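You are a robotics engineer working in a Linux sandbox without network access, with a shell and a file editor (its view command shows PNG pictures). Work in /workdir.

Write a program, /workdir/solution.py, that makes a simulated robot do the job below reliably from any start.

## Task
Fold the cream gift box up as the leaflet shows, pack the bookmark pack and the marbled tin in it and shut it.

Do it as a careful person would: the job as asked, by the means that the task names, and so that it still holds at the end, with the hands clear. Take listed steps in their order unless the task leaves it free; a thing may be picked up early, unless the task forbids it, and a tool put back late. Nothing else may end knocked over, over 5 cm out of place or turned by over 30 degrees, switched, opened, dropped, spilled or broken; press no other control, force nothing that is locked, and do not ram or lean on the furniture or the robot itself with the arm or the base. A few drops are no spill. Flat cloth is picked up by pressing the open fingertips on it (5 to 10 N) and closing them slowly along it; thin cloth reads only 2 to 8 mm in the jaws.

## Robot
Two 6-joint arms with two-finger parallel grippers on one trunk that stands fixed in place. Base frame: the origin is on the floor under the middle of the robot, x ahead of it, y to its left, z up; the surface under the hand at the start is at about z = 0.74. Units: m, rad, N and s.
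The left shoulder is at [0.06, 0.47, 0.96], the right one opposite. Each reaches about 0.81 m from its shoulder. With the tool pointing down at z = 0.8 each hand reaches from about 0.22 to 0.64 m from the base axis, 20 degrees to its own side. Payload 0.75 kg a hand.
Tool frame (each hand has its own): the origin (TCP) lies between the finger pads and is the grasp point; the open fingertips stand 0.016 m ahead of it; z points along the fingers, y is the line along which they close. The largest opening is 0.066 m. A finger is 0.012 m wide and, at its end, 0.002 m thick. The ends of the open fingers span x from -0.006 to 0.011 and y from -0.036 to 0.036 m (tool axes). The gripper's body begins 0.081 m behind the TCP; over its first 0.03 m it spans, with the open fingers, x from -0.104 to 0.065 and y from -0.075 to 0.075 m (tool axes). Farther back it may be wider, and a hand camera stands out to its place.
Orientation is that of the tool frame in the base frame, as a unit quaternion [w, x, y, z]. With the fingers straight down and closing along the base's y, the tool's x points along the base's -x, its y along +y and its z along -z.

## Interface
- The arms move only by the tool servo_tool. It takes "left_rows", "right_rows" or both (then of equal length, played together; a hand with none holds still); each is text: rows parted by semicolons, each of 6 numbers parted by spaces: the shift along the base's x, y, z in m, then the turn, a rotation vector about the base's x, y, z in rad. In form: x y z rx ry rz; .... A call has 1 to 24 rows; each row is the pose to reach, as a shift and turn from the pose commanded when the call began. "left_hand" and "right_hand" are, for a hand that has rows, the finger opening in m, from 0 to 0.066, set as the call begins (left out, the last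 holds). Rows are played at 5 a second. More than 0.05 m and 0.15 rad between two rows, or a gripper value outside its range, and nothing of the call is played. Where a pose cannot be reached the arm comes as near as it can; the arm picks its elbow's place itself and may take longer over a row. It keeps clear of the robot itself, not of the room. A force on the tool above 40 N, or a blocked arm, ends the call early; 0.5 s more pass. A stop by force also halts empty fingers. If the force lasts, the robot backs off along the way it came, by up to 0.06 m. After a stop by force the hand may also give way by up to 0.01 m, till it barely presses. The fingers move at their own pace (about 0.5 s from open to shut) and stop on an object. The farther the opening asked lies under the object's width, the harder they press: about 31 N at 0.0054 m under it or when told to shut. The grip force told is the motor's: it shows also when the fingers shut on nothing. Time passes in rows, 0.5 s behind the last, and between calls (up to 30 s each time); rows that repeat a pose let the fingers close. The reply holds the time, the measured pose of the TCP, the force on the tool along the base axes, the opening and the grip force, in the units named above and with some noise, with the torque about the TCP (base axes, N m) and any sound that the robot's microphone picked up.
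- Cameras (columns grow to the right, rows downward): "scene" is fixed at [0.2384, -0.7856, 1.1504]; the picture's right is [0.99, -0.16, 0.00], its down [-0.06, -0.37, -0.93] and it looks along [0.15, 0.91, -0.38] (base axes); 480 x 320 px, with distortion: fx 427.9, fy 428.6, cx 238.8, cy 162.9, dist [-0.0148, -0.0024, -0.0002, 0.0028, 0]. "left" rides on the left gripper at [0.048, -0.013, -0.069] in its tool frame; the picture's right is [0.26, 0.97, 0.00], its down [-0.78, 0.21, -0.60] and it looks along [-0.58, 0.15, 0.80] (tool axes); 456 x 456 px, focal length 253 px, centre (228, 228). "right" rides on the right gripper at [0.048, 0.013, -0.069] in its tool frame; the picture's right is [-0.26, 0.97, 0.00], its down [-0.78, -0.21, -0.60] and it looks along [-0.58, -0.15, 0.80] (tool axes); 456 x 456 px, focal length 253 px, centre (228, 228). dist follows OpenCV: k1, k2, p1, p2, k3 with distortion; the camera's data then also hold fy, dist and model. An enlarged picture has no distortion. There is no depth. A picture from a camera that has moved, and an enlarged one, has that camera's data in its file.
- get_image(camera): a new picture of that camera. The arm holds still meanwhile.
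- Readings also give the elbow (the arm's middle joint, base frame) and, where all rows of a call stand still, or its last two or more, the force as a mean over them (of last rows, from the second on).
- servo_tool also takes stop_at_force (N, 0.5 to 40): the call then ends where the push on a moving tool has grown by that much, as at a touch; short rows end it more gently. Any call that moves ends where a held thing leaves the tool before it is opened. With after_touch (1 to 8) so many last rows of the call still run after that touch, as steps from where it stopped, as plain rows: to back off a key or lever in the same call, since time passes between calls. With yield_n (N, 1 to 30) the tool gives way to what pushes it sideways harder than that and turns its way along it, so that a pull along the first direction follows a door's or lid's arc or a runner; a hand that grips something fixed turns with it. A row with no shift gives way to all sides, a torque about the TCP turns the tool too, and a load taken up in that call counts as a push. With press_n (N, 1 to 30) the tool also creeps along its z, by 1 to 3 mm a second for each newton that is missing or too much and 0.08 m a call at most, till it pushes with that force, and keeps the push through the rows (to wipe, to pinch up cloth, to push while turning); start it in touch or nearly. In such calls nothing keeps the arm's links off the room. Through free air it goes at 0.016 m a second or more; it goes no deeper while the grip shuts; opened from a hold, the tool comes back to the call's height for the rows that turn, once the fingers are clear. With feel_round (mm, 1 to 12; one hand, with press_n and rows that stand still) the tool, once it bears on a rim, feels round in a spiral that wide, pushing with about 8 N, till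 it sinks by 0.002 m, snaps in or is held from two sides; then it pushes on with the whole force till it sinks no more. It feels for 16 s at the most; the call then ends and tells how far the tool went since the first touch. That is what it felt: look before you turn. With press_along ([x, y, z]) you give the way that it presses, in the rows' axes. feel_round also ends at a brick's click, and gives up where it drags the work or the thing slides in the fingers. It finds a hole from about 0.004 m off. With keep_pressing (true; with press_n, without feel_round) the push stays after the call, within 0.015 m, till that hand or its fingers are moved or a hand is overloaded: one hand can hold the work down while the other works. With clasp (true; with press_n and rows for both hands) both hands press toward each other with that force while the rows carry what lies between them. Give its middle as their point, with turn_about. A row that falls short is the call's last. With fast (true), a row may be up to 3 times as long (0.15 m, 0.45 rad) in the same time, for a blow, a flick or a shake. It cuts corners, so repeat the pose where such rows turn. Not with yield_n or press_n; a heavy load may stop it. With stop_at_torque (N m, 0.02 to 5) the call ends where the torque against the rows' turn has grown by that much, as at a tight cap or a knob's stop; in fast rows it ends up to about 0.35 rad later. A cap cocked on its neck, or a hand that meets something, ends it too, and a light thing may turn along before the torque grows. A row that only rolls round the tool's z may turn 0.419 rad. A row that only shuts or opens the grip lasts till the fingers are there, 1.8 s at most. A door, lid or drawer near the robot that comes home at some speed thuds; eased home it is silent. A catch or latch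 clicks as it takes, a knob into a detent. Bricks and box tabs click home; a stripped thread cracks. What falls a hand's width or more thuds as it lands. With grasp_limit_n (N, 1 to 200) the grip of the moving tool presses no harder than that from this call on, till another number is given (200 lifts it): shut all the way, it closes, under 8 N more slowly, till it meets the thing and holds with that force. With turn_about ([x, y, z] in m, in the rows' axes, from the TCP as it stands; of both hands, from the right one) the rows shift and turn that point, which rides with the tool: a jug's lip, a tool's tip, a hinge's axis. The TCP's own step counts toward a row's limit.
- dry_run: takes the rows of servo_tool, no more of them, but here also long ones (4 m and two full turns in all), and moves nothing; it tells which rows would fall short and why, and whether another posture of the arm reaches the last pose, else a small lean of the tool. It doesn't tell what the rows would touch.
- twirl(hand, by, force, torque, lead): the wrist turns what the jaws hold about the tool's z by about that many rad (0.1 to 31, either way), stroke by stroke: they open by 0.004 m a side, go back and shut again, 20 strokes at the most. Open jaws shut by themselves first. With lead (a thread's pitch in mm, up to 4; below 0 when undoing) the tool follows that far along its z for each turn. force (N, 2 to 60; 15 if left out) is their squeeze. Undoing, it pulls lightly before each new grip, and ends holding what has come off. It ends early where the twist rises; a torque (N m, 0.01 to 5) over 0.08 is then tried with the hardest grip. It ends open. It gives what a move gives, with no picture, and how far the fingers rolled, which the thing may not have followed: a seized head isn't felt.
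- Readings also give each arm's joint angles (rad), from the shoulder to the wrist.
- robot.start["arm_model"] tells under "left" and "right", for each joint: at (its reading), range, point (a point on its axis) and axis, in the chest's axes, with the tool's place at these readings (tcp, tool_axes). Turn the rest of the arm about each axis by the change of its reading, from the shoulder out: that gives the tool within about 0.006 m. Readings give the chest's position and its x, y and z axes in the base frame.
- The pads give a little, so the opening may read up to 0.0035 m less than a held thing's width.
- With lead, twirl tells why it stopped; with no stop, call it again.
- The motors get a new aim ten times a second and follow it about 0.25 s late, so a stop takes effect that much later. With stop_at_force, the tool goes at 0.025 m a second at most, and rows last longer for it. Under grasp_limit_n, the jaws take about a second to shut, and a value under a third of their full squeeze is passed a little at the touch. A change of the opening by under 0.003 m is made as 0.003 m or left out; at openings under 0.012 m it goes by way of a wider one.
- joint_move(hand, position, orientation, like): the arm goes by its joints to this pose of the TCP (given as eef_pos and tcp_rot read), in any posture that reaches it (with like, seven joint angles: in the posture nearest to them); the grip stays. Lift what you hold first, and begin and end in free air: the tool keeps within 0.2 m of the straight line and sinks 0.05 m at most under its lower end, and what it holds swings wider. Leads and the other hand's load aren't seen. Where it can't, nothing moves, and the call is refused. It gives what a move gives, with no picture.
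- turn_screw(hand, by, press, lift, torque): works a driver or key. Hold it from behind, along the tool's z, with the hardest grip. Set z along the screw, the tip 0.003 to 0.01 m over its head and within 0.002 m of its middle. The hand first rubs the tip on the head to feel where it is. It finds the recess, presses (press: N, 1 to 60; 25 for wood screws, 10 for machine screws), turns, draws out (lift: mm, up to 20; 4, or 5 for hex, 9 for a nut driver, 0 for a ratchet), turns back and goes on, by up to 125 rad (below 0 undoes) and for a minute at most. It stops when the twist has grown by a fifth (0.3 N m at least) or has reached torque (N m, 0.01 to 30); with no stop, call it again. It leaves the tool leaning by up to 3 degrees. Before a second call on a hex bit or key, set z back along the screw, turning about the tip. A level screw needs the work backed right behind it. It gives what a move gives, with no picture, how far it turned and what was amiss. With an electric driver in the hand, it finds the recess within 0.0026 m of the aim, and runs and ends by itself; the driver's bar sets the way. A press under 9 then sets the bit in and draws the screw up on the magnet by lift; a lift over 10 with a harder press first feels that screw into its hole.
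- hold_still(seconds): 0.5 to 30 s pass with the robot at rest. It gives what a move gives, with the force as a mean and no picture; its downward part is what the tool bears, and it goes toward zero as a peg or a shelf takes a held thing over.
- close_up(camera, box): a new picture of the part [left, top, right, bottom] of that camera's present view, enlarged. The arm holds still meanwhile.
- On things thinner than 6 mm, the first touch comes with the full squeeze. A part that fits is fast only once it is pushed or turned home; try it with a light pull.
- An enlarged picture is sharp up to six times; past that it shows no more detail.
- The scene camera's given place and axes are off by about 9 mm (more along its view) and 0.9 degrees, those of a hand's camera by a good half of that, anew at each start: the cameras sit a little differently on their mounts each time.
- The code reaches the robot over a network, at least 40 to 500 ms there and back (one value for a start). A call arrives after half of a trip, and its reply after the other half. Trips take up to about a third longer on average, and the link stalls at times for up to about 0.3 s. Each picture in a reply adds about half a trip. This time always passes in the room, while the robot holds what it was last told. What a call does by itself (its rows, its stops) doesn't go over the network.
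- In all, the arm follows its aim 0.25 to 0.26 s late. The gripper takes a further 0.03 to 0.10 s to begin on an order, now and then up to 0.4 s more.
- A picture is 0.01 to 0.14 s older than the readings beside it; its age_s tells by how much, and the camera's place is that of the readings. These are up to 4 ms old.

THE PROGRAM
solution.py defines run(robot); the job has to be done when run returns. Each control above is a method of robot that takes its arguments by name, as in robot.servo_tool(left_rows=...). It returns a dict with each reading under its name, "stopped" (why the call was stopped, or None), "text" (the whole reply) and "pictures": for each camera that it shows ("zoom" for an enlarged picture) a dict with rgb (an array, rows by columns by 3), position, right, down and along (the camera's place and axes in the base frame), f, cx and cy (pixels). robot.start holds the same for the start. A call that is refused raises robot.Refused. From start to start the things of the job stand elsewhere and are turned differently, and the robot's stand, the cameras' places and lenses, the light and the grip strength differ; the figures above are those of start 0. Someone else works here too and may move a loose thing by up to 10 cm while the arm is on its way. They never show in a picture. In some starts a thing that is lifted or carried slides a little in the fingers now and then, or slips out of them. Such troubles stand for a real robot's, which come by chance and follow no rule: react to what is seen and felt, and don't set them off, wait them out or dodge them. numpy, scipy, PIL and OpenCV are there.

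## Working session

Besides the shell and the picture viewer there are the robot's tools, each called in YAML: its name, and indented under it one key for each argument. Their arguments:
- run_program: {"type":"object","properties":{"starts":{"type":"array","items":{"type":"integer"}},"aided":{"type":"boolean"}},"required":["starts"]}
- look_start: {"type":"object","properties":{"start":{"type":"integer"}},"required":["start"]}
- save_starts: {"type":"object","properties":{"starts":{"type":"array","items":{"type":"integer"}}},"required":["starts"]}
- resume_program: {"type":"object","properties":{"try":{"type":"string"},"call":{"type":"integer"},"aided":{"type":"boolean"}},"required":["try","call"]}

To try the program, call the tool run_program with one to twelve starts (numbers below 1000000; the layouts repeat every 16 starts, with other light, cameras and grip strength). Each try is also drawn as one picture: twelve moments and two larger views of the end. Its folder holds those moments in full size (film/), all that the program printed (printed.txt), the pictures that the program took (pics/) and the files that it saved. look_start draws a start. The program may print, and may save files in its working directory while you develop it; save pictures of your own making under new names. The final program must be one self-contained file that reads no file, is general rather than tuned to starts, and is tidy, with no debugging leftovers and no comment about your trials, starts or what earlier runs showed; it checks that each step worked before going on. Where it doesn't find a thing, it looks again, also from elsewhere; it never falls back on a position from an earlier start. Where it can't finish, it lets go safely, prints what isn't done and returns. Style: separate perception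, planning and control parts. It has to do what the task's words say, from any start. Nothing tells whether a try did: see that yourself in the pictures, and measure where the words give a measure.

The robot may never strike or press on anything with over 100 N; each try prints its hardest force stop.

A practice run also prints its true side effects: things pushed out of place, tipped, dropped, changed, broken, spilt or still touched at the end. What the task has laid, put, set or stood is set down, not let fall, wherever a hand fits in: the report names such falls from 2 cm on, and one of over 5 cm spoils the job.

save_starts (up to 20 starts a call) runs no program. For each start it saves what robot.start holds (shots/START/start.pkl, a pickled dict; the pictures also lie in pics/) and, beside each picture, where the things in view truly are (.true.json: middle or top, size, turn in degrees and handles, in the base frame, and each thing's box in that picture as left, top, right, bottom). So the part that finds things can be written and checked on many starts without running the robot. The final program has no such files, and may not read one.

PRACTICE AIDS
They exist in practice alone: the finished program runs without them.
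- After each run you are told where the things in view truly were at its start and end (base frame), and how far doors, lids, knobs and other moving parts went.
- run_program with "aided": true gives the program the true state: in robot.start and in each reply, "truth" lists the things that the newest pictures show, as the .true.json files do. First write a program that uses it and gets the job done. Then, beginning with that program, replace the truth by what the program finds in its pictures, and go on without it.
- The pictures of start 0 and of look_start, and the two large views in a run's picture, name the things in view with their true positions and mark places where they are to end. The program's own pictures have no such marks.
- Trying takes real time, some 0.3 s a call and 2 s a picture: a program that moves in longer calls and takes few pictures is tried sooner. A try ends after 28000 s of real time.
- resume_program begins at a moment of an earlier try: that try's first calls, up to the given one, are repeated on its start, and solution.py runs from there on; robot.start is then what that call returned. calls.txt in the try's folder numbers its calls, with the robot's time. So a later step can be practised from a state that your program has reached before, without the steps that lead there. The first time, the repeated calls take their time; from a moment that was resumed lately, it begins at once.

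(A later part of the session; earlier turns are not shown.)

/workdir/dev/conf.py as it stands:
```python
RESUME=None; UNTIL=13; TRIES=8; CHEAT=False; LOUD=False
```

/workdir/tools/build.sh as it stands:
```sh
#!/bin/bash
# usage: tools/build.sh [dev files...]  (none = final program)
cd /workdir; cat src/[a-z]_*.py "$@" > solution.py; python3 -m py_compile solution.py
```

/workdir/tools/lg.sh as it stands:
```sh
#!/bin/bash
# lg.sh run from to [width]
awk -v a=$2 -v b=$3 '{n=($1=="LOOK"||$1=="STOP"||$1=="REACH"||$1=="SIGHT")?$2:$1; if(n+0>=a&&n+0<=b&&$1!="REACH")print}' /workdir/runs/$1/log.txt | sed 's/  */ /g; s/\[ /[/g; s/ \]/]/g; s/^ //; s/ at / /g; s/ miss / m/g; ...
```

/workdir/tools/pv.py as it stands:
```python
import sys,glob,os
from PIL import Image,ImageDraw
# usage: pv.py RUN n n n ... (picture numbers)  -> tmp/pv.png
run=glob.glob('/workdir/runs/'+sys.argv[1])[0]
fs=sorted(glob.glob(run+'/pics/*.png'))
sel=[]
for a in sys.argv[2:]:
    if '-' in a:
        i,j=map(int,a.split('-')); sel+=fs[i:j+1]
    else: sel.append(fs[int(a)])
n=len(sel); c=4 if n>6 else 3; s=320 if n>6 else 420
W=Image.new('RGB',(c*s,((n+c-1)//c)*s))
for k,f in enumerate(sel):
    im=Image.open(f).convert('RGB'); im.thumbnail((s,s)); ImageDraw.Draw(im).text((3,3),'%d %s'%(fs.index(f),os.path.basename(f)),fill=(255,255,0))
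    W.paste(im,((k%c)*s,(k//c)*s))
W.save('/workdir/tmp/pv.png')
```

run_program:
  starts: [128,123]
  aided: true

```text
start 128: the program ran to its end; ended at 813 s after 529 calls; force stops 0; side effects: none; picture: runs/082_start128/film.png
truly, at the start (base frame, m): cream gift box middle [0.37, 0.105, 0.741], turned -176.0 degrees; bookmark pack middle [0.539, -0.246, 0.749], turned 161.0 degrees; cream gift box inside top [0.37, 0.104, 0.743], turned -176.0 degrees; marbled tin middle [0.386, -0.243, 0.75], turned 3.0 degrees; cream gift box right side middle [0.255, 0.097, 0.741], turned to 0.0 degrees (shut 90.0, open 0.0); cream gift box lid flap middle [0.388, -0.15, 0.741], turned to 0.0 degrees (shut 90.0, open 0.0); cream gift box right back ear middle [0.262, 0.008, 0.741], turned to 0.0 degrees (shut 90.0, open 0.0); cream gift box back wall middle [0.377, 0.015, 0.741], turned to -0.0 degrees (shut 90.0, open 0.0); cream gift box right front ear middle [0.249, 0.189, 0.741], turned to -0.0 degrees (shut 90.0, open 0.0); cream gift box lid middle [0.383, -0.07, 0.741], turned to -0.0 degrees (shut 90.0, open 0.0); cream gift box front wall middle [0.364, 0.195, 0.741], turned to -0.0 degrees (shut 90.0, open 0.0); cream gift box right lid wing middle [0.279, -0.08, 0.741], turned to 0.0 degrees (shut 90.0, open 0.0); cream gift box wall top middle [0.362, 0.222, 0.741], turned to -0.0 degrees (shut 90.0, open 0.0); cream gift box left lid wing middle [0.487, -0.065, 0.741], turned to 0.0 degrees (shut 90.0, open 0.0); cream gift box inner wall middle [0.36, 0.248, 0.741], turned to 0.0 degrees (shut 90.0, open 0.0); cream gift box left side middle [0.485, 0.113, 0.741], turned to 0.0 degrees (shut 90.0, open 0.0)
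truly, at the end (base frame, m): cream gift box middle [0.388, -0.019, 0.741], turned -5.0 degrees; bookmark pack middle [0.355, -0.017, 0.752], turned 176.0 degrees; cream gift box inside top [0.388, -0.017, 0.743], turned -5.0 degrees; marbled tin middle [0.421, -0.022, 0.753], turned 17.0 degrees; cream gift box wall top middle [0.382, -0.082, 0.789], turned to 82.1 degrees (shut 90.0, open 0.0); cream gift box front wall middle [0.382, -0.085, 0.765], turned to 89.4 degrees (shut 90.0, open 0.0); cream gift box inner wall middle [0.383, -0.078, 0.766], turned to 96.9 degrees (shut 90.0, open 0.0); cream gift box lid flap middle [0.383, -0.074, 0.77], turned to 87.1 degrees (shut 90.0, open 0.0); cream gift box right front ear middle [0.445, -0.087, 0.765], turned to 89.6 degrees (shut 90.0, open 0.0); cream gift box left back ear middle [0.328, 0.05, 0.765], turned to 89.5 degrees (shut 90.0, open 0.0); cream gift box back wall middle [0.393, 0.049, 0.765], turned to 87.3 degrees (shut 90.0, open 0.0); cream gift box lid middle [0.388, -0.012, 0.789], turned to 92.5 degrees (shut 90.0, open 0.0); cream gift box right back ear middle [0.458, 0.039, 0.765], turned to 89.5 degrees (shut 90.0, open 0.0); cream gift box left lid wing middle [0.302, -0.007, 0.771], turned to 91.4 degrees (shut 90.0, open 0.0); cream gift box left side middle [0.296, -0.011, 0.765], turned to 89.1 degrees (shut 90.0, open 0.0); cream gift box right lid wing middle [0.475, -0.022, 0.771], turned to 90.0 degrees (shut 90.0, open 0.0)
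truly, parts that move: cream gift box right side turns from 90 (shut) to 0 (open) degrees: 0 at the start, 0 to 144.7 on the way, 89.1 at the end; cream gift box lid flap turns from 90 (shut) to 0 (open) degrees: 0 at the start, 0 to 108 on the way, 87.1 at the end; cream gift box right back ear turns from 90 (shut) to 0 (open) degrees: 0 at the start, -23.7 to 158.3 on the way, 89.5 at the end; cream gift box back wall turns from 90 (shut) to 0 (open) degrees: -0 at the start, -5.2 to 90.6 on the way, 87.3 at the end; cream gift box right front ear turns from 90 (shut) to 0 (open) degrees: -0 at the start, -23.7 to 147.1 on the way, 89.6 at the end; cream gift box lid turns from 90 (shut) to 0 (open) degrees: -0 at the start, -0.3 to 92.5 on the way, 92.5 at the end; cream gift box front wall turns from 90 (shut) to 0 (open) degrees: -0 at the start, -0.2 to 91.3 on the way, 89.4 at the end; cream gift box right lid wing turns from 90 (shut) to 0 (open) degrees: 0 at the start, 0 to 156.2 on the way, 90 at the end
0 things @0-47 t68 [ 367.   104.1 -175.3] 
1 room @47-47 t68 [ 367.   104.1 -175.3] 
2 ready @47-114 t180 [393.  128.9  -2. ] 
3 up @114-204 t304 [392.6 130.3  -1.2] ns=82 nbe=-4 fs=84 ffe=-9 fbe=-9
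4 wall @204-216 t320 [388.9 136.3  -1.7] ri=8 ns=82 nfe=-4 nbe=-4 fs=84 ffe=-9 fbe=-9
5 in @216-249 t380 [392.3 137.6  -1.8] ri=8 ns=82 nbe=90 fs=83 ffe=-9 fbe=88
6 in @249-290 t449 [385.4  -1.2  -4.4] ri=9 ns=82 nfe=81 nbe=90 fs=81 ffe=82 fbe=87
7 wall @290-335 t530 [384.7  -1.9  -4. ] fr=90 ri=79 in=100 ns=89 nfe=90 nbe=87 fs=89 ffe=90 fbe=87
8 up @335-438 t684 [384.8 -19.1  -3.4] fr=90 ri=79 in=100 fl=53 nfe=90 nbe=87 nw=95 fs=89 fbe=87 fw=91
9 wall @438-454 t710 [385.6 -20.5  -3.6] fr=90 ri=79 in=100 fl=52 ns=89 nfe=90 nbe=89 nw=91 fs=89 ffe=90 fbe=88
10 pack @454-476 t739 [383.9 -19.2  -3.7] fr=90 ri=79 in=100 ba=35 fl=52 ns=89 nfe=90 nbe=89 nw=91 ffe=90 fbe=88
11 tin @476-496 t761 [384.4 -19.5  -3.6] fr=90 ri=79 in=100 ba=35 fl=52 ns=89 nfe=90 nbe=89 nw=91 fs=89 ffe=90 fbe=88
12 box @496-527 t806 [383.7 -17.1  -4.3] fr=89 ri=82 in=97 ba=87 li=92 fl=87 ns=89 nfe=90 nbe=90 nw=91 ffe=90 fw=90

start 123: the program ran to its end; ended at 880 s after 548 calls; force stops 0; side effects: none; picture: runs/082_start123/film.png
truly, at the start (base frame, m): cream gift box middle [0.447, 0.014, 0.741], turned -18.0 degrees; bookmark pack middle [0.624, -0.247, 0.749], turned -49.0 degrees; cream gift box inside top [0.448, 0.015, 0.743], turned -18.0 degrees; marbled tin middle [0.427, -0.264, 0.75], turned 122.0 degrees; cream gift box left back ear middle [0.366, 0.135, 0.741], turned to 0.0 degrees (shut 90.0, open 0.0); cream gift box left side middle [0.338, 0.049, 0.741], turned to 0.0 degrees (shut 90.0, open 0.0); cream gift box inner wall middle [0.403, -0.123, 0.741], turned to 0.0 degrees (shut 90.0, open 0.0); cream gift box left lid wing middle [0.403, 0.215, 0.741], turned to 0.0 degrees (shut 90.0, open 0.0); cream gift box wall top middle [0.411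, -0.098, 0.741], turned to -0.0 degrees (shut 90.0, open 0.0); cream gift box back wall middle [0.475, 0.1, 0.741], turned to -0.0 degrees (shut 90.0, open 0.0); cream gift box right front ear middle [0.528, -0.11, 0.741], turned to -0.0 degrees (shut 90.0, open 0.0); cream gift box left front ear middle [0.309, -0.038, 0.741], turned to -0.0 degrees (shut 90.0, open 0.0); cream gift box front wall middle [0.419, -0.072, 0.741], turned to -0.0 degrees (shut 90.0, open 0.0); cream gift box lid middle [0.501, 0.18, 0.741], turned to -0.0 degrees (shut 90.0, open 0.0); cream gift box lid flap middle [0.526, 0.257, 0.741], turned to 0.0 degrees (shut 90.0, open 0.0); cream gift box right back ear middle [0.584, 0.063, 0.741], turned to 0.0 degrees (shut 90.0, open 0.0)
truly, at the end (base frame, m): cream gift box middle [0.385, -0.031, 0.741], turned -5.0 degrees; cream gift box inside top [0.385, -0.03, 0.743], turned -5.0 degrees; marbled tin middle [0.416, -0.031, 0.753], turned 146.0 degrees; cream gift box wall top middle [0.38, -0.095, 0.789], turned to 85.2 degrees (shut 90.0, open 0.0); cream gift box front wall middle [0.38, -0.098, 0.765], turned to 89.4 degrees (shut 90.0, open 0.0); cream gift box left front ear middle [0.318, -0.089, 0.765], turned to 89.6 degrees (shut 90.0, open 0.0); cream gift box inner wall middle [0.38, -0.091, 0.766], turned to 93.9 degrees (shut 90.0, open 0.0); cream gift box lid flap middle [0.381, -0.086, 0.769], turned to 86.9 degrees (shut 90.0, open 0.0); cream gift box right front ear middle [0.442, -0.1, 0.765], turned to 89.6 degrees (shut 90.0, open 0.0); cream gift box left back ear middle [0.325, 0.037, 0.765], turned to 89.5 degrees (shut 90.0, open 0.0); cream gift box lid middle [0.386, -0.024, 0.789], turned to 92.6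 degrees (shut 90.0, open 0.0); cream gift box back wall middle [0.391, 0.036, 0.765], turned to 87.3 degrees (shut 90.0, open 0.0); cream gift box left lid wing middle [0.299, -0.02, 0.771], turned to 89.3 degrees (shut 90.0, open 0.0); cream gift box left side middle [0.294, -0.024, 0.765], turned to 89.2 degrees (shut 90.0, open 0.0); cream gift box right back ear middle [0.456, 0.026, 0.765], turned to 89.4 degrees (shut 90.0, open 0.0); cream gift box right lid wing middle [0.471, -0.034, 0.771], turned to 93.9 degrees (shut 90.0, open 0.0)
truly, parts that move: cream gift box left back ear turns from 90 (shut) to 0 (open) degrees: 0 at the start, -11 to 163 on the way, 89.5 at the end; cream gift box left side turns from 90 (shut) to 0 (open) degrees: 0 at the start, 0 to 139.8 on the way, 89.2 at the end; cream gift box inner wall turns from 90 (shut) to 0 (open) degrees: 0 at the start, -1.3 to 108.7 on the way, 93.9 at the end; cream gift box left lid wing turns from 90 (shut) to 0 (open) degrees: 0 at the start, 0 to 164.4 on the way, 89.3 at the end; cream gift box wall top turns from 90 (shut) to 0 (open) degrees: -0 at the start, -0.2 to 98.3 on the way, 85.2 at the end; cream gift box back wall turns from 90 (shut) to 0 (open) degrees: -0 at the start, -5.1 to 90.5 on the way, 87.3 at the end; cream gift box right front ear turns from 90 (shut) to 0 (open) degrees: -0 at the start, -16.4 to 148.1 on the way, 89.6 at the end; cream gift box left front ear turns from 90 (shut) to 0 (open) degrees: -0 at the start, -11 to 150.9 on the way, 89.6 at the end
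0 things @0-47 t66 [448.4  15.6 -18.3] 
1 room @47-47 t66 [448.4  15.6 -18.3] 
2 ready @47-84 t128 [400.9 134.3  -0.7] 
3 up @84-180 t261 [396.2 135.8   0.1] ns=81 fs=84 ffe=-4 fbe=-4
4 wall @180-192 t277 [393.6 139.3  -0.2] ri=7 ns=81 fs=83 ffe=-4 fbe=-4
5 in @192-223 t336 [393.  141.5  -0.1] ri=7 ns=81 nbe=91 fs=82 ffe=-4 fbe=87
6 in @223-264 t405 [386.   -3.   -1.6] ri=7 ns=82 nfe=82 nbe=90 fs=82 ffe=82 fbe=87
Trouble: the tabs have not clicked home @312
7 wall @264-359 t598 [380.9   3.2  -3.1] fr=90 ri=80 in=99 ns=89 nfe=90 nbe=88 fs=89 ffe=90 fbe=86
8 up @359-457 t746 [384.5 -29.2  -4.8] fr=90 ri=80 in=99 fl=53 nfe=90 nbe=88 nw=97 ffe=90 fbe=86 fw=95
9 wall @457-473 t774 [386.1 -30.   -4.4] fr=90 ri=80 in=99 fl=52 ns=89 nfe=90 nbe=89 nw=89 fs=89 ffe=90 fbe=87
10 pack @473-495 t804 [386.6 -28.8  -4.6] fr=90 ri=80 in=99 ba=38 fl=52 ns=89 nfe=90 nbe=89 nw=89 ffe=90 fbe=87
11 tin @495-515 t827 [386.8 -28.3  -4.5] fr=90 ri=80 in=99 fl=52 nfe=90 nbe=89 nw=89 fs=89 ffe=90 fbe=87 fw=95
12 box @515-546 t873 [386.3 -28.4  -4.9] fr=89 ri=85 in=94 li=93 fl=87 ns=89 nfe=90 nbe=90 nw=89 fs=89 ffe=90 fw=94
```

```bash
cd /workdir && tools/build.sh && cmp solution.py tmp/solution_081.py && echo "final restored"; tools/lg.sh 082_start123 272 359 135 | grep -v "^LOOK" | cut -c1-135
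```

```text
final restored
272 t427 R n3 [2. -187.3 36.6] m[2. -1.3 -0.4] w0.0 F[-5. -3. 4.] g15 | ri=7 ns=82 nfe=82 nbe=90 fs=82 ffe=82 fbe=87
273 t429 L n10 [-0.3 6. 40.7] m[-0.3 1. 1.7] w30.0 F[2. -1. 3.] g0 | ri=7 ns=82 nfe=82 nbe=90 fs=82 ffe=82 fbe=87
274 t430 L n3 [0.1 4. 18.1] m[0.1 -1. 1.1] w30.0 F[-5. 6. 4.] g0 | ri=7 ns=82 nfe=82 nbe=90 fs=82 ffe=82 fbe=87
275 t432 L n4 [0.6 4.1 6.4] m[0.6 -0.9 1.4] w29.6 F[-6. 6. 18.] g0 | ri=7 ns=82 nfe=82 nbe=90 fs=82 ffe=82 fbe=87
276 t434 R n9 [1. -152.2 31.] m[1. -0.7 -0.] w0.0 F[-4. -7. -4.] g16 | fr=5 ri=24 in=10 ns=82 nfe=82 nbe=90 fs=82 ffe=82 fbe=87
277 t436 R n6 [0.5 -118.3 69.1] m[0.5 -0.9 0.] w0.0 F[-1. -4. -6.] g16 | fr=30 ri=34 in=13 ns=82 nfe=82 nbe=90 fs=82 ffe=82 fbe=86
278 t437 R n1 [0.6 -112.3 72.9] m[0.6 -0.2 1.5] w12.9 F[-1. -5. -2.] g0 | fr=41 ri=33 in=11 ns=82 nfe=82 nbe=90 fs=82 ffe=82 fbe=86
279 t438 R n1 [1. -103.7 73.5] m[1. 1.6 0.6] w23.4 F[-5. -7. 4.] g0 | fr=51 ri=33 in=11 ns=82 nfe=82 nbe=90 fs=82 ffe=82 fbe=86
280 t439 R n1 [0.3 -97.9 70.7] m[0.3 -0.5 -2.3] w33.5 F[-6. -8. 5.] g0 | fr=61 ri=29 in=8 ns=81 nfe=83 nbe=90 fs=81 ffe=83 fbe=86
281 t441 R n3 [-1.2 -69.5 71.8] m[-1.2 1.5 1.2] w44.1 F[-6. -8. 5.] g0 | fr=85 ri=26 in=7 ns=80 nfe=88 nbe=90 fs=80 ffe=88 fbe=86
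282 t442 R n2 [-1.3 -56.4 66.7] m[-1.3 2.4 3.] w44.5 F[-5. -8. 6.] g0 | fr=91 ri=33 in=10 ns=80 nfe=95 nbe=90 fs=80 ffe=95 fbe=86
283 t443 R n2 [-0.6 -52. 48.8] m[-0.6 1.4 -0.1] w45.2 F[-7. -5. 6.] g2 | fr=85 ri=64 in=20 ns=84 nfe=91 nbe=90 fs=84 ffe=91 fbe=86
284 t444 L n5 [-0.3 100. 70.8] m[-0.3 0. -2.2] w30.0 F[8. -6. -5.] g0 | fr=84 ri=68 in=20 ns=84 nfe=90 nbe=88 fs=84 ffe=90 fbe=86
285 t445 L n2 [1.8 106.5 18.] m[1.8 0.5 1.] w60.1 F[-3. 3. 4.] g0 | fr=84 ri=68 in=20 ns=84 nfe=90 nbe=88 fs=84 ffe=90 fbe=86
286 t447 L n4 [1.3 106.5 6.7] m[1.3 0.5 1.7] w60.1 F[-8. 7. 23.] g0 | fr=84 ri=68 in=20 ns=84 nfe=90 nbe=88 fs=84 ffe=90 fbe=86
287 t448 R n2 [-0.3 -53.8 41.7] m[-0.3 -1. -0.4] w44.9 F[-6. -7. 7.] g1 | fr=83 ri=83 in=20 ns=88 nfe=89 nbe=88 fs=88 ffe=89 fbe=86
288 t449 R n3 [-0. -53. 36.7] m[-0. -0.6 1.1] w38.6 F[-8. -10. 8.] g0 | fr=85 ri=89 in=29 ns=90 nfe=89 nbe=88 fs=90 ffe=89 fbe=86
289 t450 R n2 [1.3 -53.9 24.2] m[1.3 2.1 2.7] w27.7 F[-5. -6. 9.] g2 | fr=90 ri=98 in=44 ns=90 nfe=90 nbe=88 fs=90 ffe=90 fbe=86
290 t452 R n7 [1.6 -57.5 22.7] m[1.6 5.7 3.5] w19.1 F[3. 8. 13.] g20 | fr=90 ri=97 in=60 ns=90 nfe=90 nbe=88 fs=90 ffe=90 fbe=86
291 t454 R n9 [1.6 -58.8 22.7] m[1.6 4.3 4.9] w17.5 F[7. 10. 5.] g17 | fr=89 ri=96 in=63 ns=90 nfe=90 nbe=88 fs=90 ffe=90 fbe=86
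292 t456 R n8 [1.6 -59.1 23.4] m[1.6 4.1 4.4] w17.5 F[-5. -5. 9.] g16 | fr=89 ri=96 in=63 ns=90 nfe=90 nbe=88 fs=90 ffe=90 fbe=86
293 t458 R n8 [1.7 -59.2 22.8] m[1.7 3.9 5.] w17.5 F[9. 13. 2.] g16 | fr=89 ri=95 in=64 ns=90 nfe=90 nbe=88 fs=90 ffe=90 fbe=86
294 t461 R n8 [1.7 -59.3 23.3] m[1.7 4. 4.3] w17.5 F[-6. -6. 9.] g16 | fr=89 ri=95 in=64 ns=90 nfe=90 nbe=88 fs=90 ffe=90 fbe=86
295 t463 R n8 [1.7 -59.5 22.6] m[1.7 3.6 4.8] w17.5 F[8. 12. 2.] g17 | fr=89 ri=94 in=65 ns=90 nfe=90 nbe=88 fs=90 ffe=90 fbe=86
296 t465 R n8 [1.6 -59.8 23.7] m[1.6 3.5 4.7] w17.2 F[-6. -7. 11.] g16 | fr=89 ri=94 in=65 ns=90 nfe=90 nbe=88 fs=90 ffe=90 fbe=86
297 t467 R n8 [1.5 -59.5 22.2] m[1.5 3.6 4.4] w17.5 F[7. 10. 3.] g16 | fr=89 ri=94 in=66 ns=90 nfe=90 nbe=88 fs=90 ffe=90 fbe=86
298 t469 R n8 [1.5 -59.7 23.] m[1.5 3.6 4.] w17.5 F[-6. -8. 10.] g16 | fr=89 ri=94 in=66 ns=90 nfe=90 nbe=88 fs=90 ffe=90 fbe=86
299 t472 R n8 [1.6 -59.6 22.] m[1.6 3.5 4.2] w17.5 F[6. 10. 3.] g17 | fr=89 ri=93 in=68 ns=90 nfe=90 nbe=88 fs=90 ffe=90 fbe=86
300 t474 R n8 [1.7 -59.6 22.6] m[1.7 3.7 3.6] w17.5 F[-5. -7. 8.] g16 | fr=89 ri=93 in=68 ns=90 nfe=90 nbe=88 fs=90 ffe=90 fbe=86
301 t476 R n8 [1.5 -60.1 22.1] m[1.5 3. 4.3] w17.2 F[8. 12. 3.] g16 | fr=89 ri=91 in=70 ns=90 nfe=90 nbe=88 fs=90 ffe=90 fbe=86
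302 t478 R n8 [1.6 -60. 22.2] m[1.6 3.2 3.2] w17.2 F[-5. -6. 8.] g16 | fr=89 ri=91 in=71 ns=90 nfe=90 nbe=88 fs=90 ffe=90 fbe=86
303 t480 R n8 [1.7 -60.6 20.8] m[1.7 2.5 3.] w16.4 F[8. 12. 1.] g14 | fr=88 ri=84 in=80 ns=90 nfe=90 nbe=88 fs=90 ffe=90 fbe=86
304 t483 R n8 [1.7 -60.6 20.6] m[1.7 2.7 1.6] w16.4 F[-5. -7. 8.] g14 | fr=89 ri=84 in=81 ns=90 nfe=90 nbe=88 fs=90 ffe=90 fbe=86
305 t485 R n8 [1.5 -61.1 19.3] m[1.5 2. 1.5] w16.0 F[9. 13. -1.] g13 | fr=89 ri=80 in=87 ba=-2 ns=90 nfe=90 nbe=88 fs=90 ffe=90 fbe=86
306 t487 R n8 [0.5 -61.7 19.] m[0.5 1.6 0.] w15.6 F[-5. -8. 6.] g12 | fr=89 ri=80 in=88 ns=90 nfe=90 nbe=88 fs=90 ffe=90 fbe=86
307 t489 R n8 [1. -62.8 18.4] m[1. 0.3 0.6] w12.9 F[6. 10. 1.] g20 | fr=89 ri=70 in=104 ba=-5 li=4 ns=89 nfe=90 nbe=88 fs=90 ffe=90 fbe
308 t492 R n8 [0.8 -63.5 17.5] m[0.8 -0.2 -1.5] w11.3 F[-6. -9. 4.] g18 | fr=90 ri=70 in=104 ns=89 nfe=90 nbe=88 fs=90 ffe=90 fbe=86
309 t492 R n2 [0.8 -63.5 17.4] m[0.8 -0.3 -0.1] w11.3 F[-7. -8. 6.] g17 | fr=90 ri=70 in=105 ns=89 nfe=90 nbe=88 fs=90 ffe=90 fbe=86
310 t494 R n4 [1.9 -63. 15.1] m[1.9 0.2 -2.4] w24.2 F[-1. 1. 4.] g0 | fr=89 ri=70 in=104 ns=89 nfe=90 nbe=88 fs=90 ffe=90 fbe=86
311 t496 R n3 [-0.7 -62.2 73.2] m[-0.7 1.1 0.8] w25.0 F[-1. -1. -6.] g0 | fr=51 ri=54 in=60 nfe=83 nbe=88 fs=85 ffe=83 fbe=86
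312 t497 L n3 [-0.5 106.3 68.2] m[-0.5 0.3 -4.2] w60.1 F[7. -5. -7.] g0 | fr=51 ri=54 in=60 ns=85 nfe=83 nbe=88 fs=85 ffe=83 fbe=86
313 t498 R n1 [-1. -62.2 76.4] m[-1. 1.1 -0.] w25.0 F[2. 3. -6.] g0 | fr=51 ri=54 in=60 ns=85 nfe=83 nbe=88 fs=85 ffe=83 fbe=86
314 t500 R n5 [0.1 -61.4 120.] m[0.1 1.8 -1.4] w39.0 F[0. 1. -6.] g0 | fr=51 ri=54 in=60 nfe=83 nbe=88 fs=85 ffe=83 fbe=86
315 t501 R n2 [-0.4 -61.9 138.9] m[-0.4 1.4 -1.1] w39.0 F[0. 2. -5.] g0 | fr=51 ri=54 in=60 nfe=83 nbe=88 ffe=83 fbe=86
316 t501 L n1 [0. 106.5 72.6] m[0. 0.5 -3.8] w60.1 F[-1. 0. -6.] g0 | fr=51 ri=54 in=60 nfe=83 nbe=88 fs=85 ffe=83 fbe=86
317 t504 L n6 [-1.7 133.9 107.8] m[-1.7 -1. -3.1] w65.9 F[8. -5. -4.] g0 | fr=51 ri=54 in=60 nfe=83 nbe=88 ffe=83 fbe=86
318 t504 L n2 [-1.1 133.4 137.9] m[-1.1 -1.5 -2.1] w65.9 F[0. -0. -7.] g0 | fr=51 ri=54 in=60 ns=85 nfe=83 nbe=88 fs=85 ffe=83 fbe=86
319 t507 L n9 [-67.4 270.5 221.] m[-3. 0.3 -1.] w65.9 F[9. -5. 0.] g0 | fr=51 ri=54 in=60 ns=85 nfe=83 nbe=88 fs=85 ffe=83 fbe=86
320 t508 L n3 [-64.7 269. 199.6] m[-0.3 -1.3 -0.4] w65.9 F[1. -0. 3.] g0 | fr=51 ri=54 in=60 ns=85 nfe=83 nbe=88 fs=85 ffe=83 fbe=86
321 t510 R n5 [-43.9 -267.5 226.2] m[2.2 1.9 4.2] w65.9 F[6. 4. 1.] g0 | fr=51 ri=54 in=60 nfe=83 nbe=88 ffe=83 fbe=86
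322 t511 R n3 [-44.7 -269.4 199.8] m[1.4 0. -0.2] w65.9 F[0. 1. 3.] g0 | fr=51 ri=54 in=60 nfe=83 nbe=88 ffe=83 fbe=86
323 t513 R n7 [0.7 -82. 232.2] m[0.2 1.7 0.6] w65.9 F[-7. -8. -2.] g0 | fr=51 ri=54 in=60 ns=85 nfe=83 nbe=88 fs=85 ffe=83 fbe=86
324 t514 R n3 [0.7 -82.1 210.7] m[0.3 1.6 1.2] w65.9 F[1. 1. 5.] g0 | fr=51 ri=54 in=60 ns=85 nfe=83 nbe=88 fs=85 ffe=83 fbe=86
326 t545 R n6 [62.1 -195.3 166.1] m[0.4 -2.1 -4.4] w65.9 F[2. 0. 4.] g0 | fr=51 ri=54 in=60 nfe=83 nbe=88 fs=85 ffe=83
327 t546 R n3 [63.1 -194.9 146.2] m[1.4 -1.6 -2.3] w65.9 F[1. 0. 4.] g0 | fr=51 ri=54 in=60 nfe=83 nbe=88 fs=85 ffe=83
329 t556 R n9 [-1. -149.1 102.3] m[-1. 0.9 0.3] w65.9 F[9. 5. -3.] g0 | fr=51 ri=54 in=60 ns=85 nfe=83 nbe=88 fs=85 ffe=83 fbe=86
330 t557 R n3 [-0.2 -149.6 79.5] m[-0.2 0.4 -0.5] w65.9 F[1. 0. 4.] g0 | fr=51 ri=54 in=60 ns=85 nfe=83 nbe=88 fs=85 ffe=83 fbe=86
332 t559 R n3 [0.4 -173.6 93.] m[0.4 -1.1 -1.1] w65.9 F[8. 5. -6.] g0 | fr=51 ri=54 in=60 ns=85 nfe=83 nbe=88 fs=85 ffe=83 fbe=86
333 t561 R n3 [-1. -173.5 69.7] m[-1. -1. -2.4] w65.9 F[-3. -1. 2.] g0 | fr=51 ri=54 in=60 ns=85 nfe=83 nbe=88 fs=85 ffe=83 fbe=86
334 t564 L n10 [-1. 5.5 38.2] m[-1. 0.5 -0.8] w30.0 F[-1. 0. 3.] g0 | fr=51 ri=54 in=60 ns=85 nfe=83 nbe=88 fs=85 ffe=83 fbe=86
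335 t565 L n3 [0.8 3.1 17.] m[0.8 -1.9 -0.] w30.0 F[-5. 6. 4.] g0 | fr=51 ri=54 in=60 ns=85 nfe=83 nbe=88 fs=85 ffe=83 fbe=86
336 t566 L n4 [0.8 3. 6.3] m[0.8 -2. 1.3] w30.0 F[-1. 2. 16.] g1 | fr=51 ri=54 in=60 ns=85 nfe=83 nbe=88 fs=85 ffe=83 fbe=86
337 t567 R n3 [-2.1 -174.3 44.6] m[-2.1 -1.8 -2.5] w65.9 F[-3. -2. 5.] g0 | fr=51 ri=54 in=60 ns=85 nfe=83 nbe=88 fs=85 ffe=83 fbe=86
338 t570 R n9 [0.2 -64.1 50.5] m[0.2 3.4 3.4] w65.9 F[-7. -8. 4.] g0 | fr=54 ri=53 in=59 ns=84 nfe=84 nbe=88 fs=84 ffe=83 fbe=86
339 t570 R n2 [-0.2 -58.7 49.7] m[-0.2 -1.9 -3.2] w55.4 F[-7. -9. 3.] g1 | fr=69 ri=51 in=57 ns=84 nfe=87 nbe=88 fs=84 ffe=86 fbe=86
340 t572 R n2 [0.4 -56.6 46.3] m[0.4 -3.3 -2.6] w44.9 F[-8. -11. 1.] g1 | fr=77 ri=50 in=57 ns=84 nfe=89 nbe=88 fs=84 ffe=88 fbe=86
341 t573 L n5 [-0. 99.9 68.7] m[-0. -0.1 -4.3] w30.0 F[8. -6. -6.] g0 | fr=68 ri=50 in=56 ns=83 nfe=86 nbe=88 fs=84 ffe=86 fbe=86
342 t574 L n2 [0.2 106.2 17.7] m[0.2 0.2 0.7] w60.1 F[-5. 4. 4.] g0 | fr=67 ri=50 in=56 ns=83 nfe=86 nbe=88 fs=84 ffe=86 fbe=86
343 t575 L n4 [1.1 106.2 6.8] m[1.1 0.2 1.8] w60.1 F[-5. 5. 20.] g0 | fr=67 ri=50 in=56 ns=83 nfe=86 nbe=88 fs=84 ffe=86 fbe=86
344 t576 R n2 [1.6 -50.2 45.1] m[1.6 2.6 3.] w44.5 F[-7. -8. 4.] g0 | fr=72 ri=51 in=60 ns=86 nfe=90 nbe=88 fs=86 ffe=89 fbe=86
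345 t578 R n3 [1.7 -50.5 40.1] m[1.7 1.9 4.5] w39.4 F[-6. -9. 7.] g0 | fr=76 ri=54 in=70 ns=90 nfe=89 nbe=88 fs=90 ffe=89 fbe=86
346 t579 R n2 [-1.1 -54. 20.2] m[-1.1 2. -1.3] w27.7 F[-6. -8. 3.] g1 | fr=88 ri=71 in=90 ns=89 nfe=90 nbe=88 fs=89 ffe=90 fbe=86
347 t581 R n7 [-1.7 -56. 18.] m[-1.7 7.2 -1.3] w8.6 F[7. 14. 3.] g20 | fr=90 ri=72 in=108 ns=88 nfe=90 nbe=88 fs=88 ffe=90 fbe=86
348 t583 R n6 [-5. -57.3 17.7] m[-5. 5.9 -0.9] w9.0 F[10. 19. -7.] g20 | fr=90 ri=71 in=109 ns=88 nfe=90 nbe=88 fs=88 ffe=90 fbe=86
349 t584 R n5 [-5.4 -58.1 19.1] m[-5.4 5.2 0.1] w8.6 F[-7. -7. 0.] g20 | fr=90 ri=77 in=104 ns=89 nfe=90 nbe=88 fs=89 ffe=90 fbe=86
350 t586 R n7 [-5.2 -58.2 17.] m[-5.2 5.1 -2.] w8.6 F[2. 8. 7.] g20 | fr=90 ri=80 in=100 ns=89 nfe=90 nbe=88 fs=89 ffe=90 fbe=86 heard:
351 t587 R n2 [-5.3 -58.3 16.9] m[-5.3 5. -0.1] w8.6 F[5. 10. 6.] g20 | fr=90 ri=80 in=100 ns=89 nfe=90 nbe=88 fs=89 ffe=90 fbe=86
352 t589 R n4 [-1.8 -64.9 12.9] m[-1.8 -1.7 -4.] w23.8 F[1. 3. 2.] g0 | fr=90 ri=80 in=99 ns=89 nfe=90 nbe=88 fs=89 ffe=90 fbe=86
353 t590 R n3 [0.2 -61.3 81.] m[0.2 1.9 0.3] w23.8 F[1. 1. -6.] g0 | fr=90 ri=80 in=99 nfe=90 nbe=88 fs=89 ffe=90 fbe=86
354 t592 L n3 [-0.8 106.8 77.5] m[-0.8 0.8 -3.2] w60.1 F[3. -2. -6.] g0 | fr=90 ri=80 in=99 ns=89 nfe=90 nbe=88 fs=89 ffe=90 fbe=86
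355 t594 L n10 [-66.4 268.9 221.8] m[-0.6 -0.5 -0.2] w65.9 F[7. -5. -1.] g0 | fr=90 ri=80 in=99 ns=89 nfe=90 nbe=88 fs=89 ffe=90 fbe=86
356 t596 L n3 [-66.1 269.8 199.8] m[-0.3 0.5 -0.2] w65.9 F[1. -0. 4.] g0 | fr=90 ri=80 in=99 ns=89 nfe=90 nbe=88 fs=89 ffe=90 fbe=86
357 t597 R n4 [11.7 -83.4 230.] m[4.4 -1.8 -1.5] w65.5 F[1. 1. -5.] g0 | fr=90 ri=80 in=99 ns=89 nfe=90 nbe=88 fs=89 ffe=90 fbe=86
358 t598 R n3 [10.4 -83.3 209.9] m[3. -1.7 0.4] w65.5 F[1. 2. 4.] g0 | fr=90 ri=80 in=99 ns=89 nfe=90 nbe=88 fs=89 ffe=90 fbe=86
```

```bash
cd /workdir && sed -n 160,243p runs/081_start128/calls.txt | awk '{printf "%s:%s%s ", $1,$2,($4=="get_image"?"*":"")}' | fold -w 200; echo; python3 tools/pv.py 081_start128 33-44; grep -n "def roll_front" -B1 -A95 src/h_folding.py | cut -d- -f2- | cut -c1-130
```

```text
160:239.7 161:240.9 162:240.9* 163:242.4 164:244.4 165:245.7 166:247.8 167:249.1 168:249.8 169:251.1 170:252.3 171:253.5 172:254.7 173:255.8 174:257.0 175:257.0* 176:258.4 177:260.4 178:261.8 179:264.
1 180:269.5 181:270.3 182:271.5 183:272.3 184:273.6 185:274.8 186:276.0 187:277.1 188:278.1 189:279.3 190:279.3* 191:281.9 192:283.1 193:283.2* 194:284.7 195:286.2 196:287.6 197:289.5 198:290.7 199:29
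2.5 200:293.4 201:294.6 202:294.6* 203:296.5 204:298.3 205:299.7 206:301.6 207:302.9 208:304.8 209:305.8 210:306.9 211:307.0* 212:308.7 213:310.5 214:312.0 215:314.6 216:315.9 217:316.6 218:317.9 219:
319.1 220:319.9 221:321.1 222:322.2 223:323.2 224:324.4 225:324.4* 226:326.1 227:328.0 228:329.5 229:331.9 230:333.8 231:338.3 232:339.1 233:340.4 234:341.6 235:342.4 236:343.5 237:344.8 238:345.8 239
:346.9 240:347.0* 241:350.5 242:351.6 243:351.7* 

109:    def roll_front(self):
        """Pushes the front wall up, and folds the inner wall over the ears and down inside."""
        self.approach('right', midline_aim((-150, HOVER + 10), -30), creases=['front'])
        if self.box['front'] < 41:
            self._fold_front_over(self.box['front'])
        else:
            self._push_front_up()
        lifted = pressing(HOLD_BASE_FROM_BEHIND).raised(6)
        self.trace('left', [lifted.shifted([0, *shift]) for shift in ((0, 0), (37, 55), (95, 62))])
        self.trace('left', [pressing(HOLD_BACK_WALL).raised(height) for height in (40, 12)], HOLD_BACK_WALL.opening)
        self.press_on(HOLD_BACK_WALL)
        self._fold_through(FOLD_DOWN)

    def _fold_front_over(self, front):
        folding = lambda poses: [fold_aim(pose._replace(front=max(front, pose.front))) for pose in poses]
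        if front < 20:
            start = [midline_aim(point, -40, push=push) for point, push in SCOOP]
        else:
            start = [folding(FOLD_OVER[0])[0].raised(0).shifted([0, -12, 0])]
        self.travel('right', start[0].raised(35).shifted([0, -6, 0]).at(self.box.spot), 0)
        self.hold_down(HOLD_BASE_FROM_BEHIND)
        self.trace('right', start, step=12)
        for stage in FOLD_OVER:
            self.trace('right', folding(stage), stage[0].opening, step=13, lead=.8)

    def _push_front_up(self):
        """Raises a front wall that has sprung back. Its rim may be too weak by now to raise it by,
        so one finger pushes the wall itself while the other folds the inner wall over."""
        outside = ASTRIDE_FRONT.raised(0).shifted([0, -105, 0])
        self.travel('right', outside.raised(25).at(self.box.spot))
        self.hold_down(HOLD_BASE_FROM_BEHIND)
        for goal in (outside, ASTRIDE_FRONT):
            self.trace('right', [goal], step=12, lead=.8)
        self._fold_through(FOLD_AGAIN)

    def _fold_through(self, poses):
        for pose in poses:
            self.trace('right', [fold_aim(pose)], pose.opening, step=8, turn_step=5.7, lead=.8)

    def pinch_tabs_home(self):
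        """Pinches the inner wall to the front wall. Rocking the hand outward lifts the tabs over the
        floor of the box. Once the walls lie together, the tabs are worked down into their slots."""
        arm, height = self.arms['right'], 19
        trace = lambda aims, opening=None, **settings: self.trace('right', aims, opening, lead=0, **settings)
        pinch = lambda lean, force=0.: midline_aim((-58.5, height), lean, 4.75, (0, -force))
        trace([pinch(3, 3)], 0, step=5, hold=5)
        if arm.opening < 3:
            raise Trouble('the front wall is not between the fingers')
        for _ in range(9):
            if self.tabs_are_home() or height < 8:
                break
            trace([pinch(-np.interp(arm.opening, (9, 16), (5, 15)), 2)], squeeze=FULL_SQUEEZE, turn_step=3.4, hold=3)
            trace([pinch(0, 1)], turn_step=3.4, hold=3)
            if arm.opening < 10 and not self.tabs_are_home():
                trace([pinch(5, 7), pinch(0, 4)], turn_step=2, hold=1)
                height -= 4
                if not self.tabs_are_home():
                    trace([pinch(0, force) for force in (4, 4, 8, 12)], 0, squeeze=14, hold=2)
        height = arm.pose.tip[2] - TABLE
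        trace([pinch(0)], hold=1)
        trace([pinch(0)], 24, squeeze=FULL_SQUEEZE, hold=3)
        self.let_go('right')
        self.let_go('left')

    def tabs_are_home(self):
        return self.motion.clicks >= TABS

    def front_stands(self):
        """Looks whether the front wall stands. How far it is folded over, if it has sprung back,
        shows only at a slant."""
        for name in FRONT_EARS:
            self.box.expect(name, 86, 2.4)
        for name in ('near side', 'far side'):
            self.box.expect(name, 85, 4)
        self.box.unsettle(BACK_EARS, 4)
        self.park('left')
        clicked = self.motion.clicks > 0
        guesses = [dict(zip(FRONT_CREASES, state)) for state in FRONT_STATES + (LOCKED,) * clicked]
        for slant in (0, 48):
            self.inspect('right', self.box, (0, -70, 25), ['front'], guesses, slant)
            if not 20 < self.box['front'] <= 80:
                break
        return self.box['front'] > 80

    def press(self, hold, force):
        self.hold_down(hold, force / 2)
        self.trace(hold.hand, [pressing(hold, force)], hold=5)
        self.let_go(hold.hand)

    def raise_back(self):
        """Lifts the lid by a wing till the back wall stands, so that its crease sets."""
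        box = self.box
        trace = lambda aims, opening=None, **settings: self.trace('left', aims, opening, **settings)
        self.approach('left', wing_aim(box['back'], box['lid']).raised(55), 40)
        back, lid = box['back'], box['lid']
        self.hold_down(HOLD_BASE_FROM_FRONT)
```

View /workdir/tmp/pv.png

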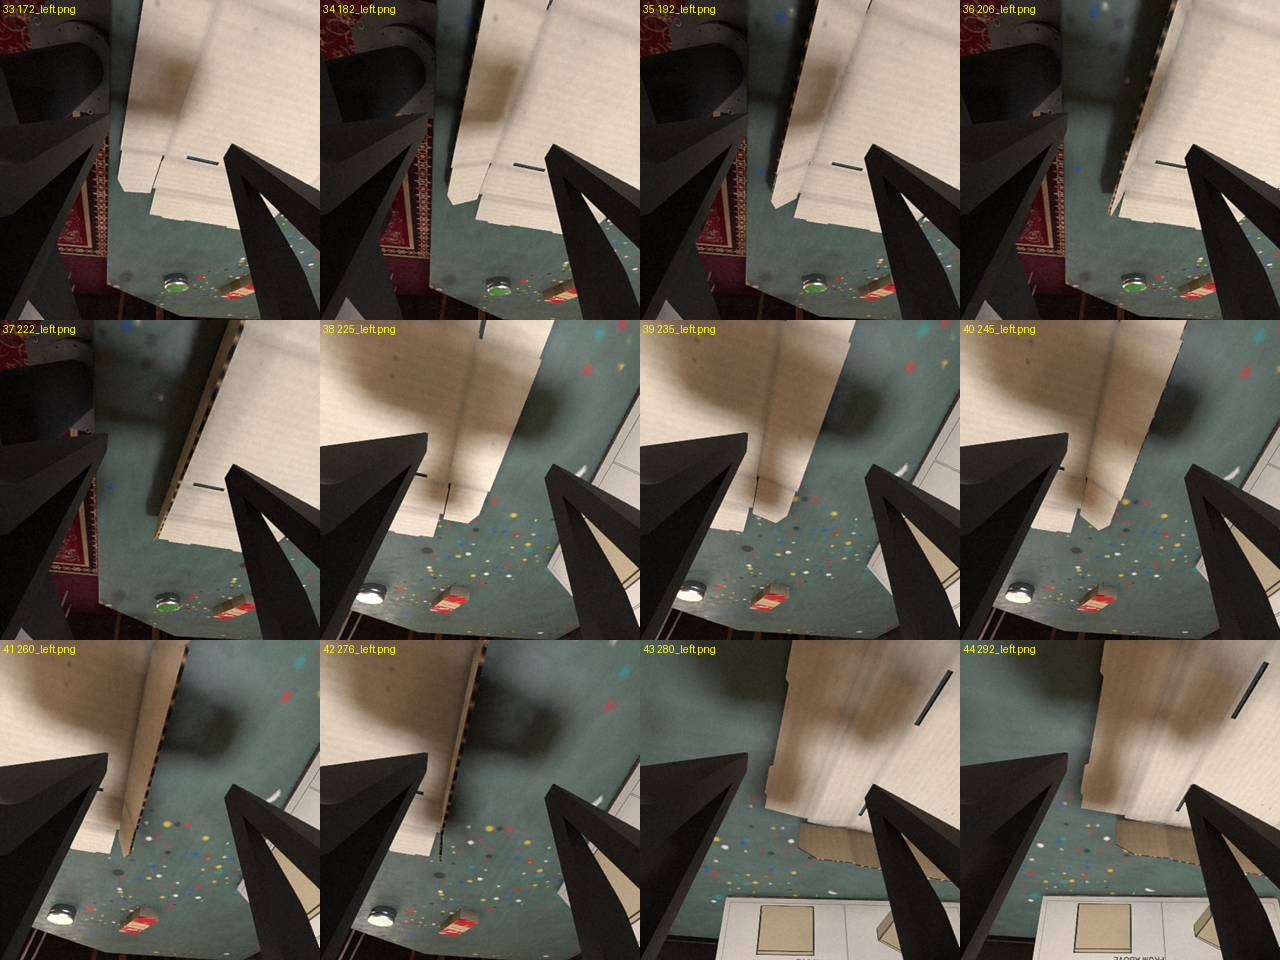

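```bash
cd /workdir && sed -n 108,160p runs/081_start128/calls.txt | awk '{printf "%s:%s%s ", $1,$2,($4=="get_image"?"*":"")}' | fold -w 200; echo; python3 tools/pv.py 081_start128 28-33; tools/lg.sh 082_start128 114 131 140; sed -n 1,85p src/h_folding.py
```

```text
108:168.4* 109:173.4 110:175.0 111:175.1* 112:178.4 113:179.6 114:179.6* 115:180.9 116:182.4 117:183.3 118:184.6 119:186.6 120:187.9 121:189.7 122:190.8 123:192.6 124:193.8 125:193.8* 126:196.0 127:19
7.1 128:197.2* 129:199.0 130:200.2 131:201.1 132:202.7 133:204.0 134:205.6 135:206.9 136:207.7 137:208.4 138:210.2 139:211.4 140:213.3 141:214.5 142:216.3 143:217.4 144:217.5* 145:219.1 146:220.6 147:
222.0 148:223.7 149:225.0 150:227.2 151:228.1 152:229.3 153:229.3* 154:230.8 155:232.5 156:233.9 157:235.6 158:236.4 159:238.6 160:239.7 
SIGHT 114 l True [393. 128.9 -2.] [397. 128.8 -2.5]
115 t183 L n11 [-111.1 1.3 94.2] m[-0.6 1.3 -0.3] w65.7 F[-4. 7. -0.] g0 | 
116 t184 L n3 [-109.9 -1. 73.6] m[0.6 -1. 1.1] w65.7 F[0. -1. 4.] g0 | 
LOOK 117 l box ok=1 q=0.91 n=96 tries=1 cpu0.3 spot [394. 129.2 -2.2] d[1. 0.3 -0.2] bias [-0.5 -0.2 0.9] err [-3. 0.4 0.4]
118 t185 L n2 [-111.2 -0.9 21.2] m[0.5 -0.9 0.1] w65.7 F[1. -1. 3.] g0 | 
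119 t187 L n5 [-111.8 0.6 1.1] m[-0.1 0.6 0.] w65.7 F[2. -0. 22.] g0 | 
120 t188 L n4 [-109.9 1. 1.3] m[-1.2 1. 0.1] w59.5 F[-1. -6. 19.] g11 | 
121 t190 L n5 [-105.1 2.2 15.4] m[-2.1 2.2 -3.3] w43.7 F[-2. 0. 14.] g0 | ns=14
122 t191 L n1 [-108.1 2.7 15.9] m[-3.1 2.7 -4.1] w45.3 F[6. -4. 6.] g0 | ns=14
123 t193 L n6 [-108. -2. 58.3] m[-0.2 -2. -2.] w58.3 F[5. -8. -4.] g0 | ns=14
124 t194 L n2 [-111.4 1.6 89.8] m[-0.9 1.6 -4.7] w66.0 F[0. 0. -5.] g0 | ns=14
125 t195 L n3 [-109.2 -1. 72.] m[1.3 -1. -0.5] w66.0 F[1. -1. 4.] g0 | ns=14
LOOK 126 l box ok=1 q=0.89 n=114 tries=1 cpu0.7 spot [397.7 128.4 -2.4] d[3.7 -0.8 -0.2] bias [-0.3 0. 0.3] err [-2.6 1.1 0.2] ns=15/14~2
127 t197 L n2 [-110.3 -0.6 33.7] m[-0.2 -0.6 0.5] w66.0 F[2. -1. 4.] g0 | ns=14
128 t198 L n6 [-110.2 0.3 0.5] m[-0.1 0.3 -0.6] w66.0 F[1. -0. 22.] g0 | ns=14
129 t200 L n4 [-107.2 0.5 0.6] m[-0.1 0.5 -0.5] w59.2 F[0. -0. 17.] g7 | ns=14
130 t202 L n6 [-101.3 1.5 19.3] m[-4.8 1.5 -2.] w45.3 F[-4. 2. 16.] g4 | ns=67
131 t203 L n1 [-104.1 1.7 19.9] m[-5.7 1.7 -3.1] w47.4 F[6. -4. 7.] g0 | ns=57
class Folder(Worker):
    """Folds the box."""

    def fold_up(self, name, flat=False):
        """Folds a panel up with one hand, in as many goes as it takes to stay up.
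        A panel counts as `flat`, however it looks, till the fingers have had a hold of it."""
        site, tilts = CLAW_SITES[name], [-2.5, -.5, -4.]
        self.bring(name)
        for _ in range(10):
            self.approach('left', claw_aim(site, 14, 0, WIDE, HOVER), creases=site.creases[:1])
            angle = 0. if flat else max(0., sum(self.box[crease] for crease in site.creases))
            claw = next((claw for claw in site.claws if angle < claw.below), None)
            if claw is None:
                return
            if not self.bring(name):
                flat = not self._claw(site, claw, angle, tilts[0] * (angle < 22))
                if flat:
                    tilts.append(tilts.pop(0))
        raise Trouble('the %s does not stay up' % name)

    def _claw(self, site, claw, angle, tilt, press=15.5):
        """One finger stands on the card. The other closes on the panel's edge, and the hand rolls.
        Tells whether the fingers got a hold."""
        arm = self.arms['left']
        reach, height = site.length * heading(angle)
        inset = min(60 - reach, claw.inset)
        stance = lambda *state: claw_aim(site, inset, *state)
        trace = lambda aims, opening=None, **settings: self.trace('left', aims, opening, **settings)
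        self.box.expect_between(site.creases[0], angle - 4, 104 if claw.pinch else angle + 40)
        for name, crease in self.box.creases.items():
            if crease.parent in site.creases:
                self.box.expect(name, self.box[name] - 7 * bool(claw.pinch), 2.4 + 3 * bool(claw.pinch))
        trace([stance(tilt, WIDE, height + 20)])
        trace([stance(tilt, WIDE, *stage) for stage in ((10, 0), (6, 0), (0, 0), (0, press / 2), (0, press))], step=20)
        least = inset + reach - 13 if angle < 8 else claw.closing
        for tilt in tilt + np.arange(4.):
            trace([stance(tilt, inset + reach, 0, press, claw.pull)], least, squeeze=9 + .8 * claw.pull, hold=3)
            if arm.opening < 62:
                break
        if angle < 8 and arm.opening < least + 2.5:
            trace([stance(tilt, arm.opening, lift) for lift in (2, 25)])
            return False
        standing = arm.opening - reach
        rolls = np.linspace(tilt, claw.roll, 1 + int(np.ceil((claw.roll - tilt) / 8.2)))[1:]
        openings = [max(claw.closing, claw_opening(site.length, height, standing, roll)) for roll in rolls]
        trace([stance(roll, opening, 0, press, claw.pull * (roll < 20)) for roll, opening in zip(rolls, openings)],
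              claw.closing)
        held, pinching = arm.opening >= claw.lost, claw.pinch and arm.opening < 39
        if pinching:
            openings = np.linspace(arm.opening, max(7, claw.closing), 5)
            trace([stance(claw.roll, opening, 0, .7 * press) for opening in openings], claw.closing,
                  squeeze=22, hold=5 * claw.pinch)
        trace([stance(claw.roll, openings[-1] + 5, 0, 3.5)], arm.opening + 3.2 if arm.opening > 12 else None)
        if pinching or arm.opening < 24:
            for roll, opening, force in RELEASE:
                if opening > arm.opening + 3:
                    trace([stance(min(roll, claw.roll), opening + 2.5, 0, force)], opening, squeeze=FULL_SQUEEZE)
            trace([stance(18, 38, 2), stance(10, 38, 8)], 38)
            trace([stance(8, 50, 10), stance(0, 50, site.length + 15)], 50)
        else:
            narrow, wide = arm.opening, np.clip(arm.opening + 13, 50, WIDE)
            trace([stance(.7 * claw.roll, (narrow + wide) / 2, 1, 3), stance(.5 * claw.roll, wide, 4),
                   stance(.4 * claw.roll, wide, 8), stance(0, wide, .8 * site.length + 20)], wide, squeeze=FULL_SQUEEZE)
        return held

    def turn_ears(self, names, hold, peak, enough):
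        """Turns ears in, as far as `peak`, till they rest at `enough`. The other hand holds the box."""
        holding = False
        for name in names:
            for go in range(4):
                self._approach_ear(name)
                if self.box[name] >= enough - 8 * go:
                    break
                if go == 3:
                    raise Trouble('the %s does not stay in' % name)
                if not holding:
                    self.hold_down(hold)
                    holding = True
                self._turn_ear(name, peak)
        if holding:
            self.let_go(hold.hand)
            self.park(hold.hand)

    def _approach_ear(self, name):
        """The table's edge can pass for an ear that still stands out, so an ear that seems not
```

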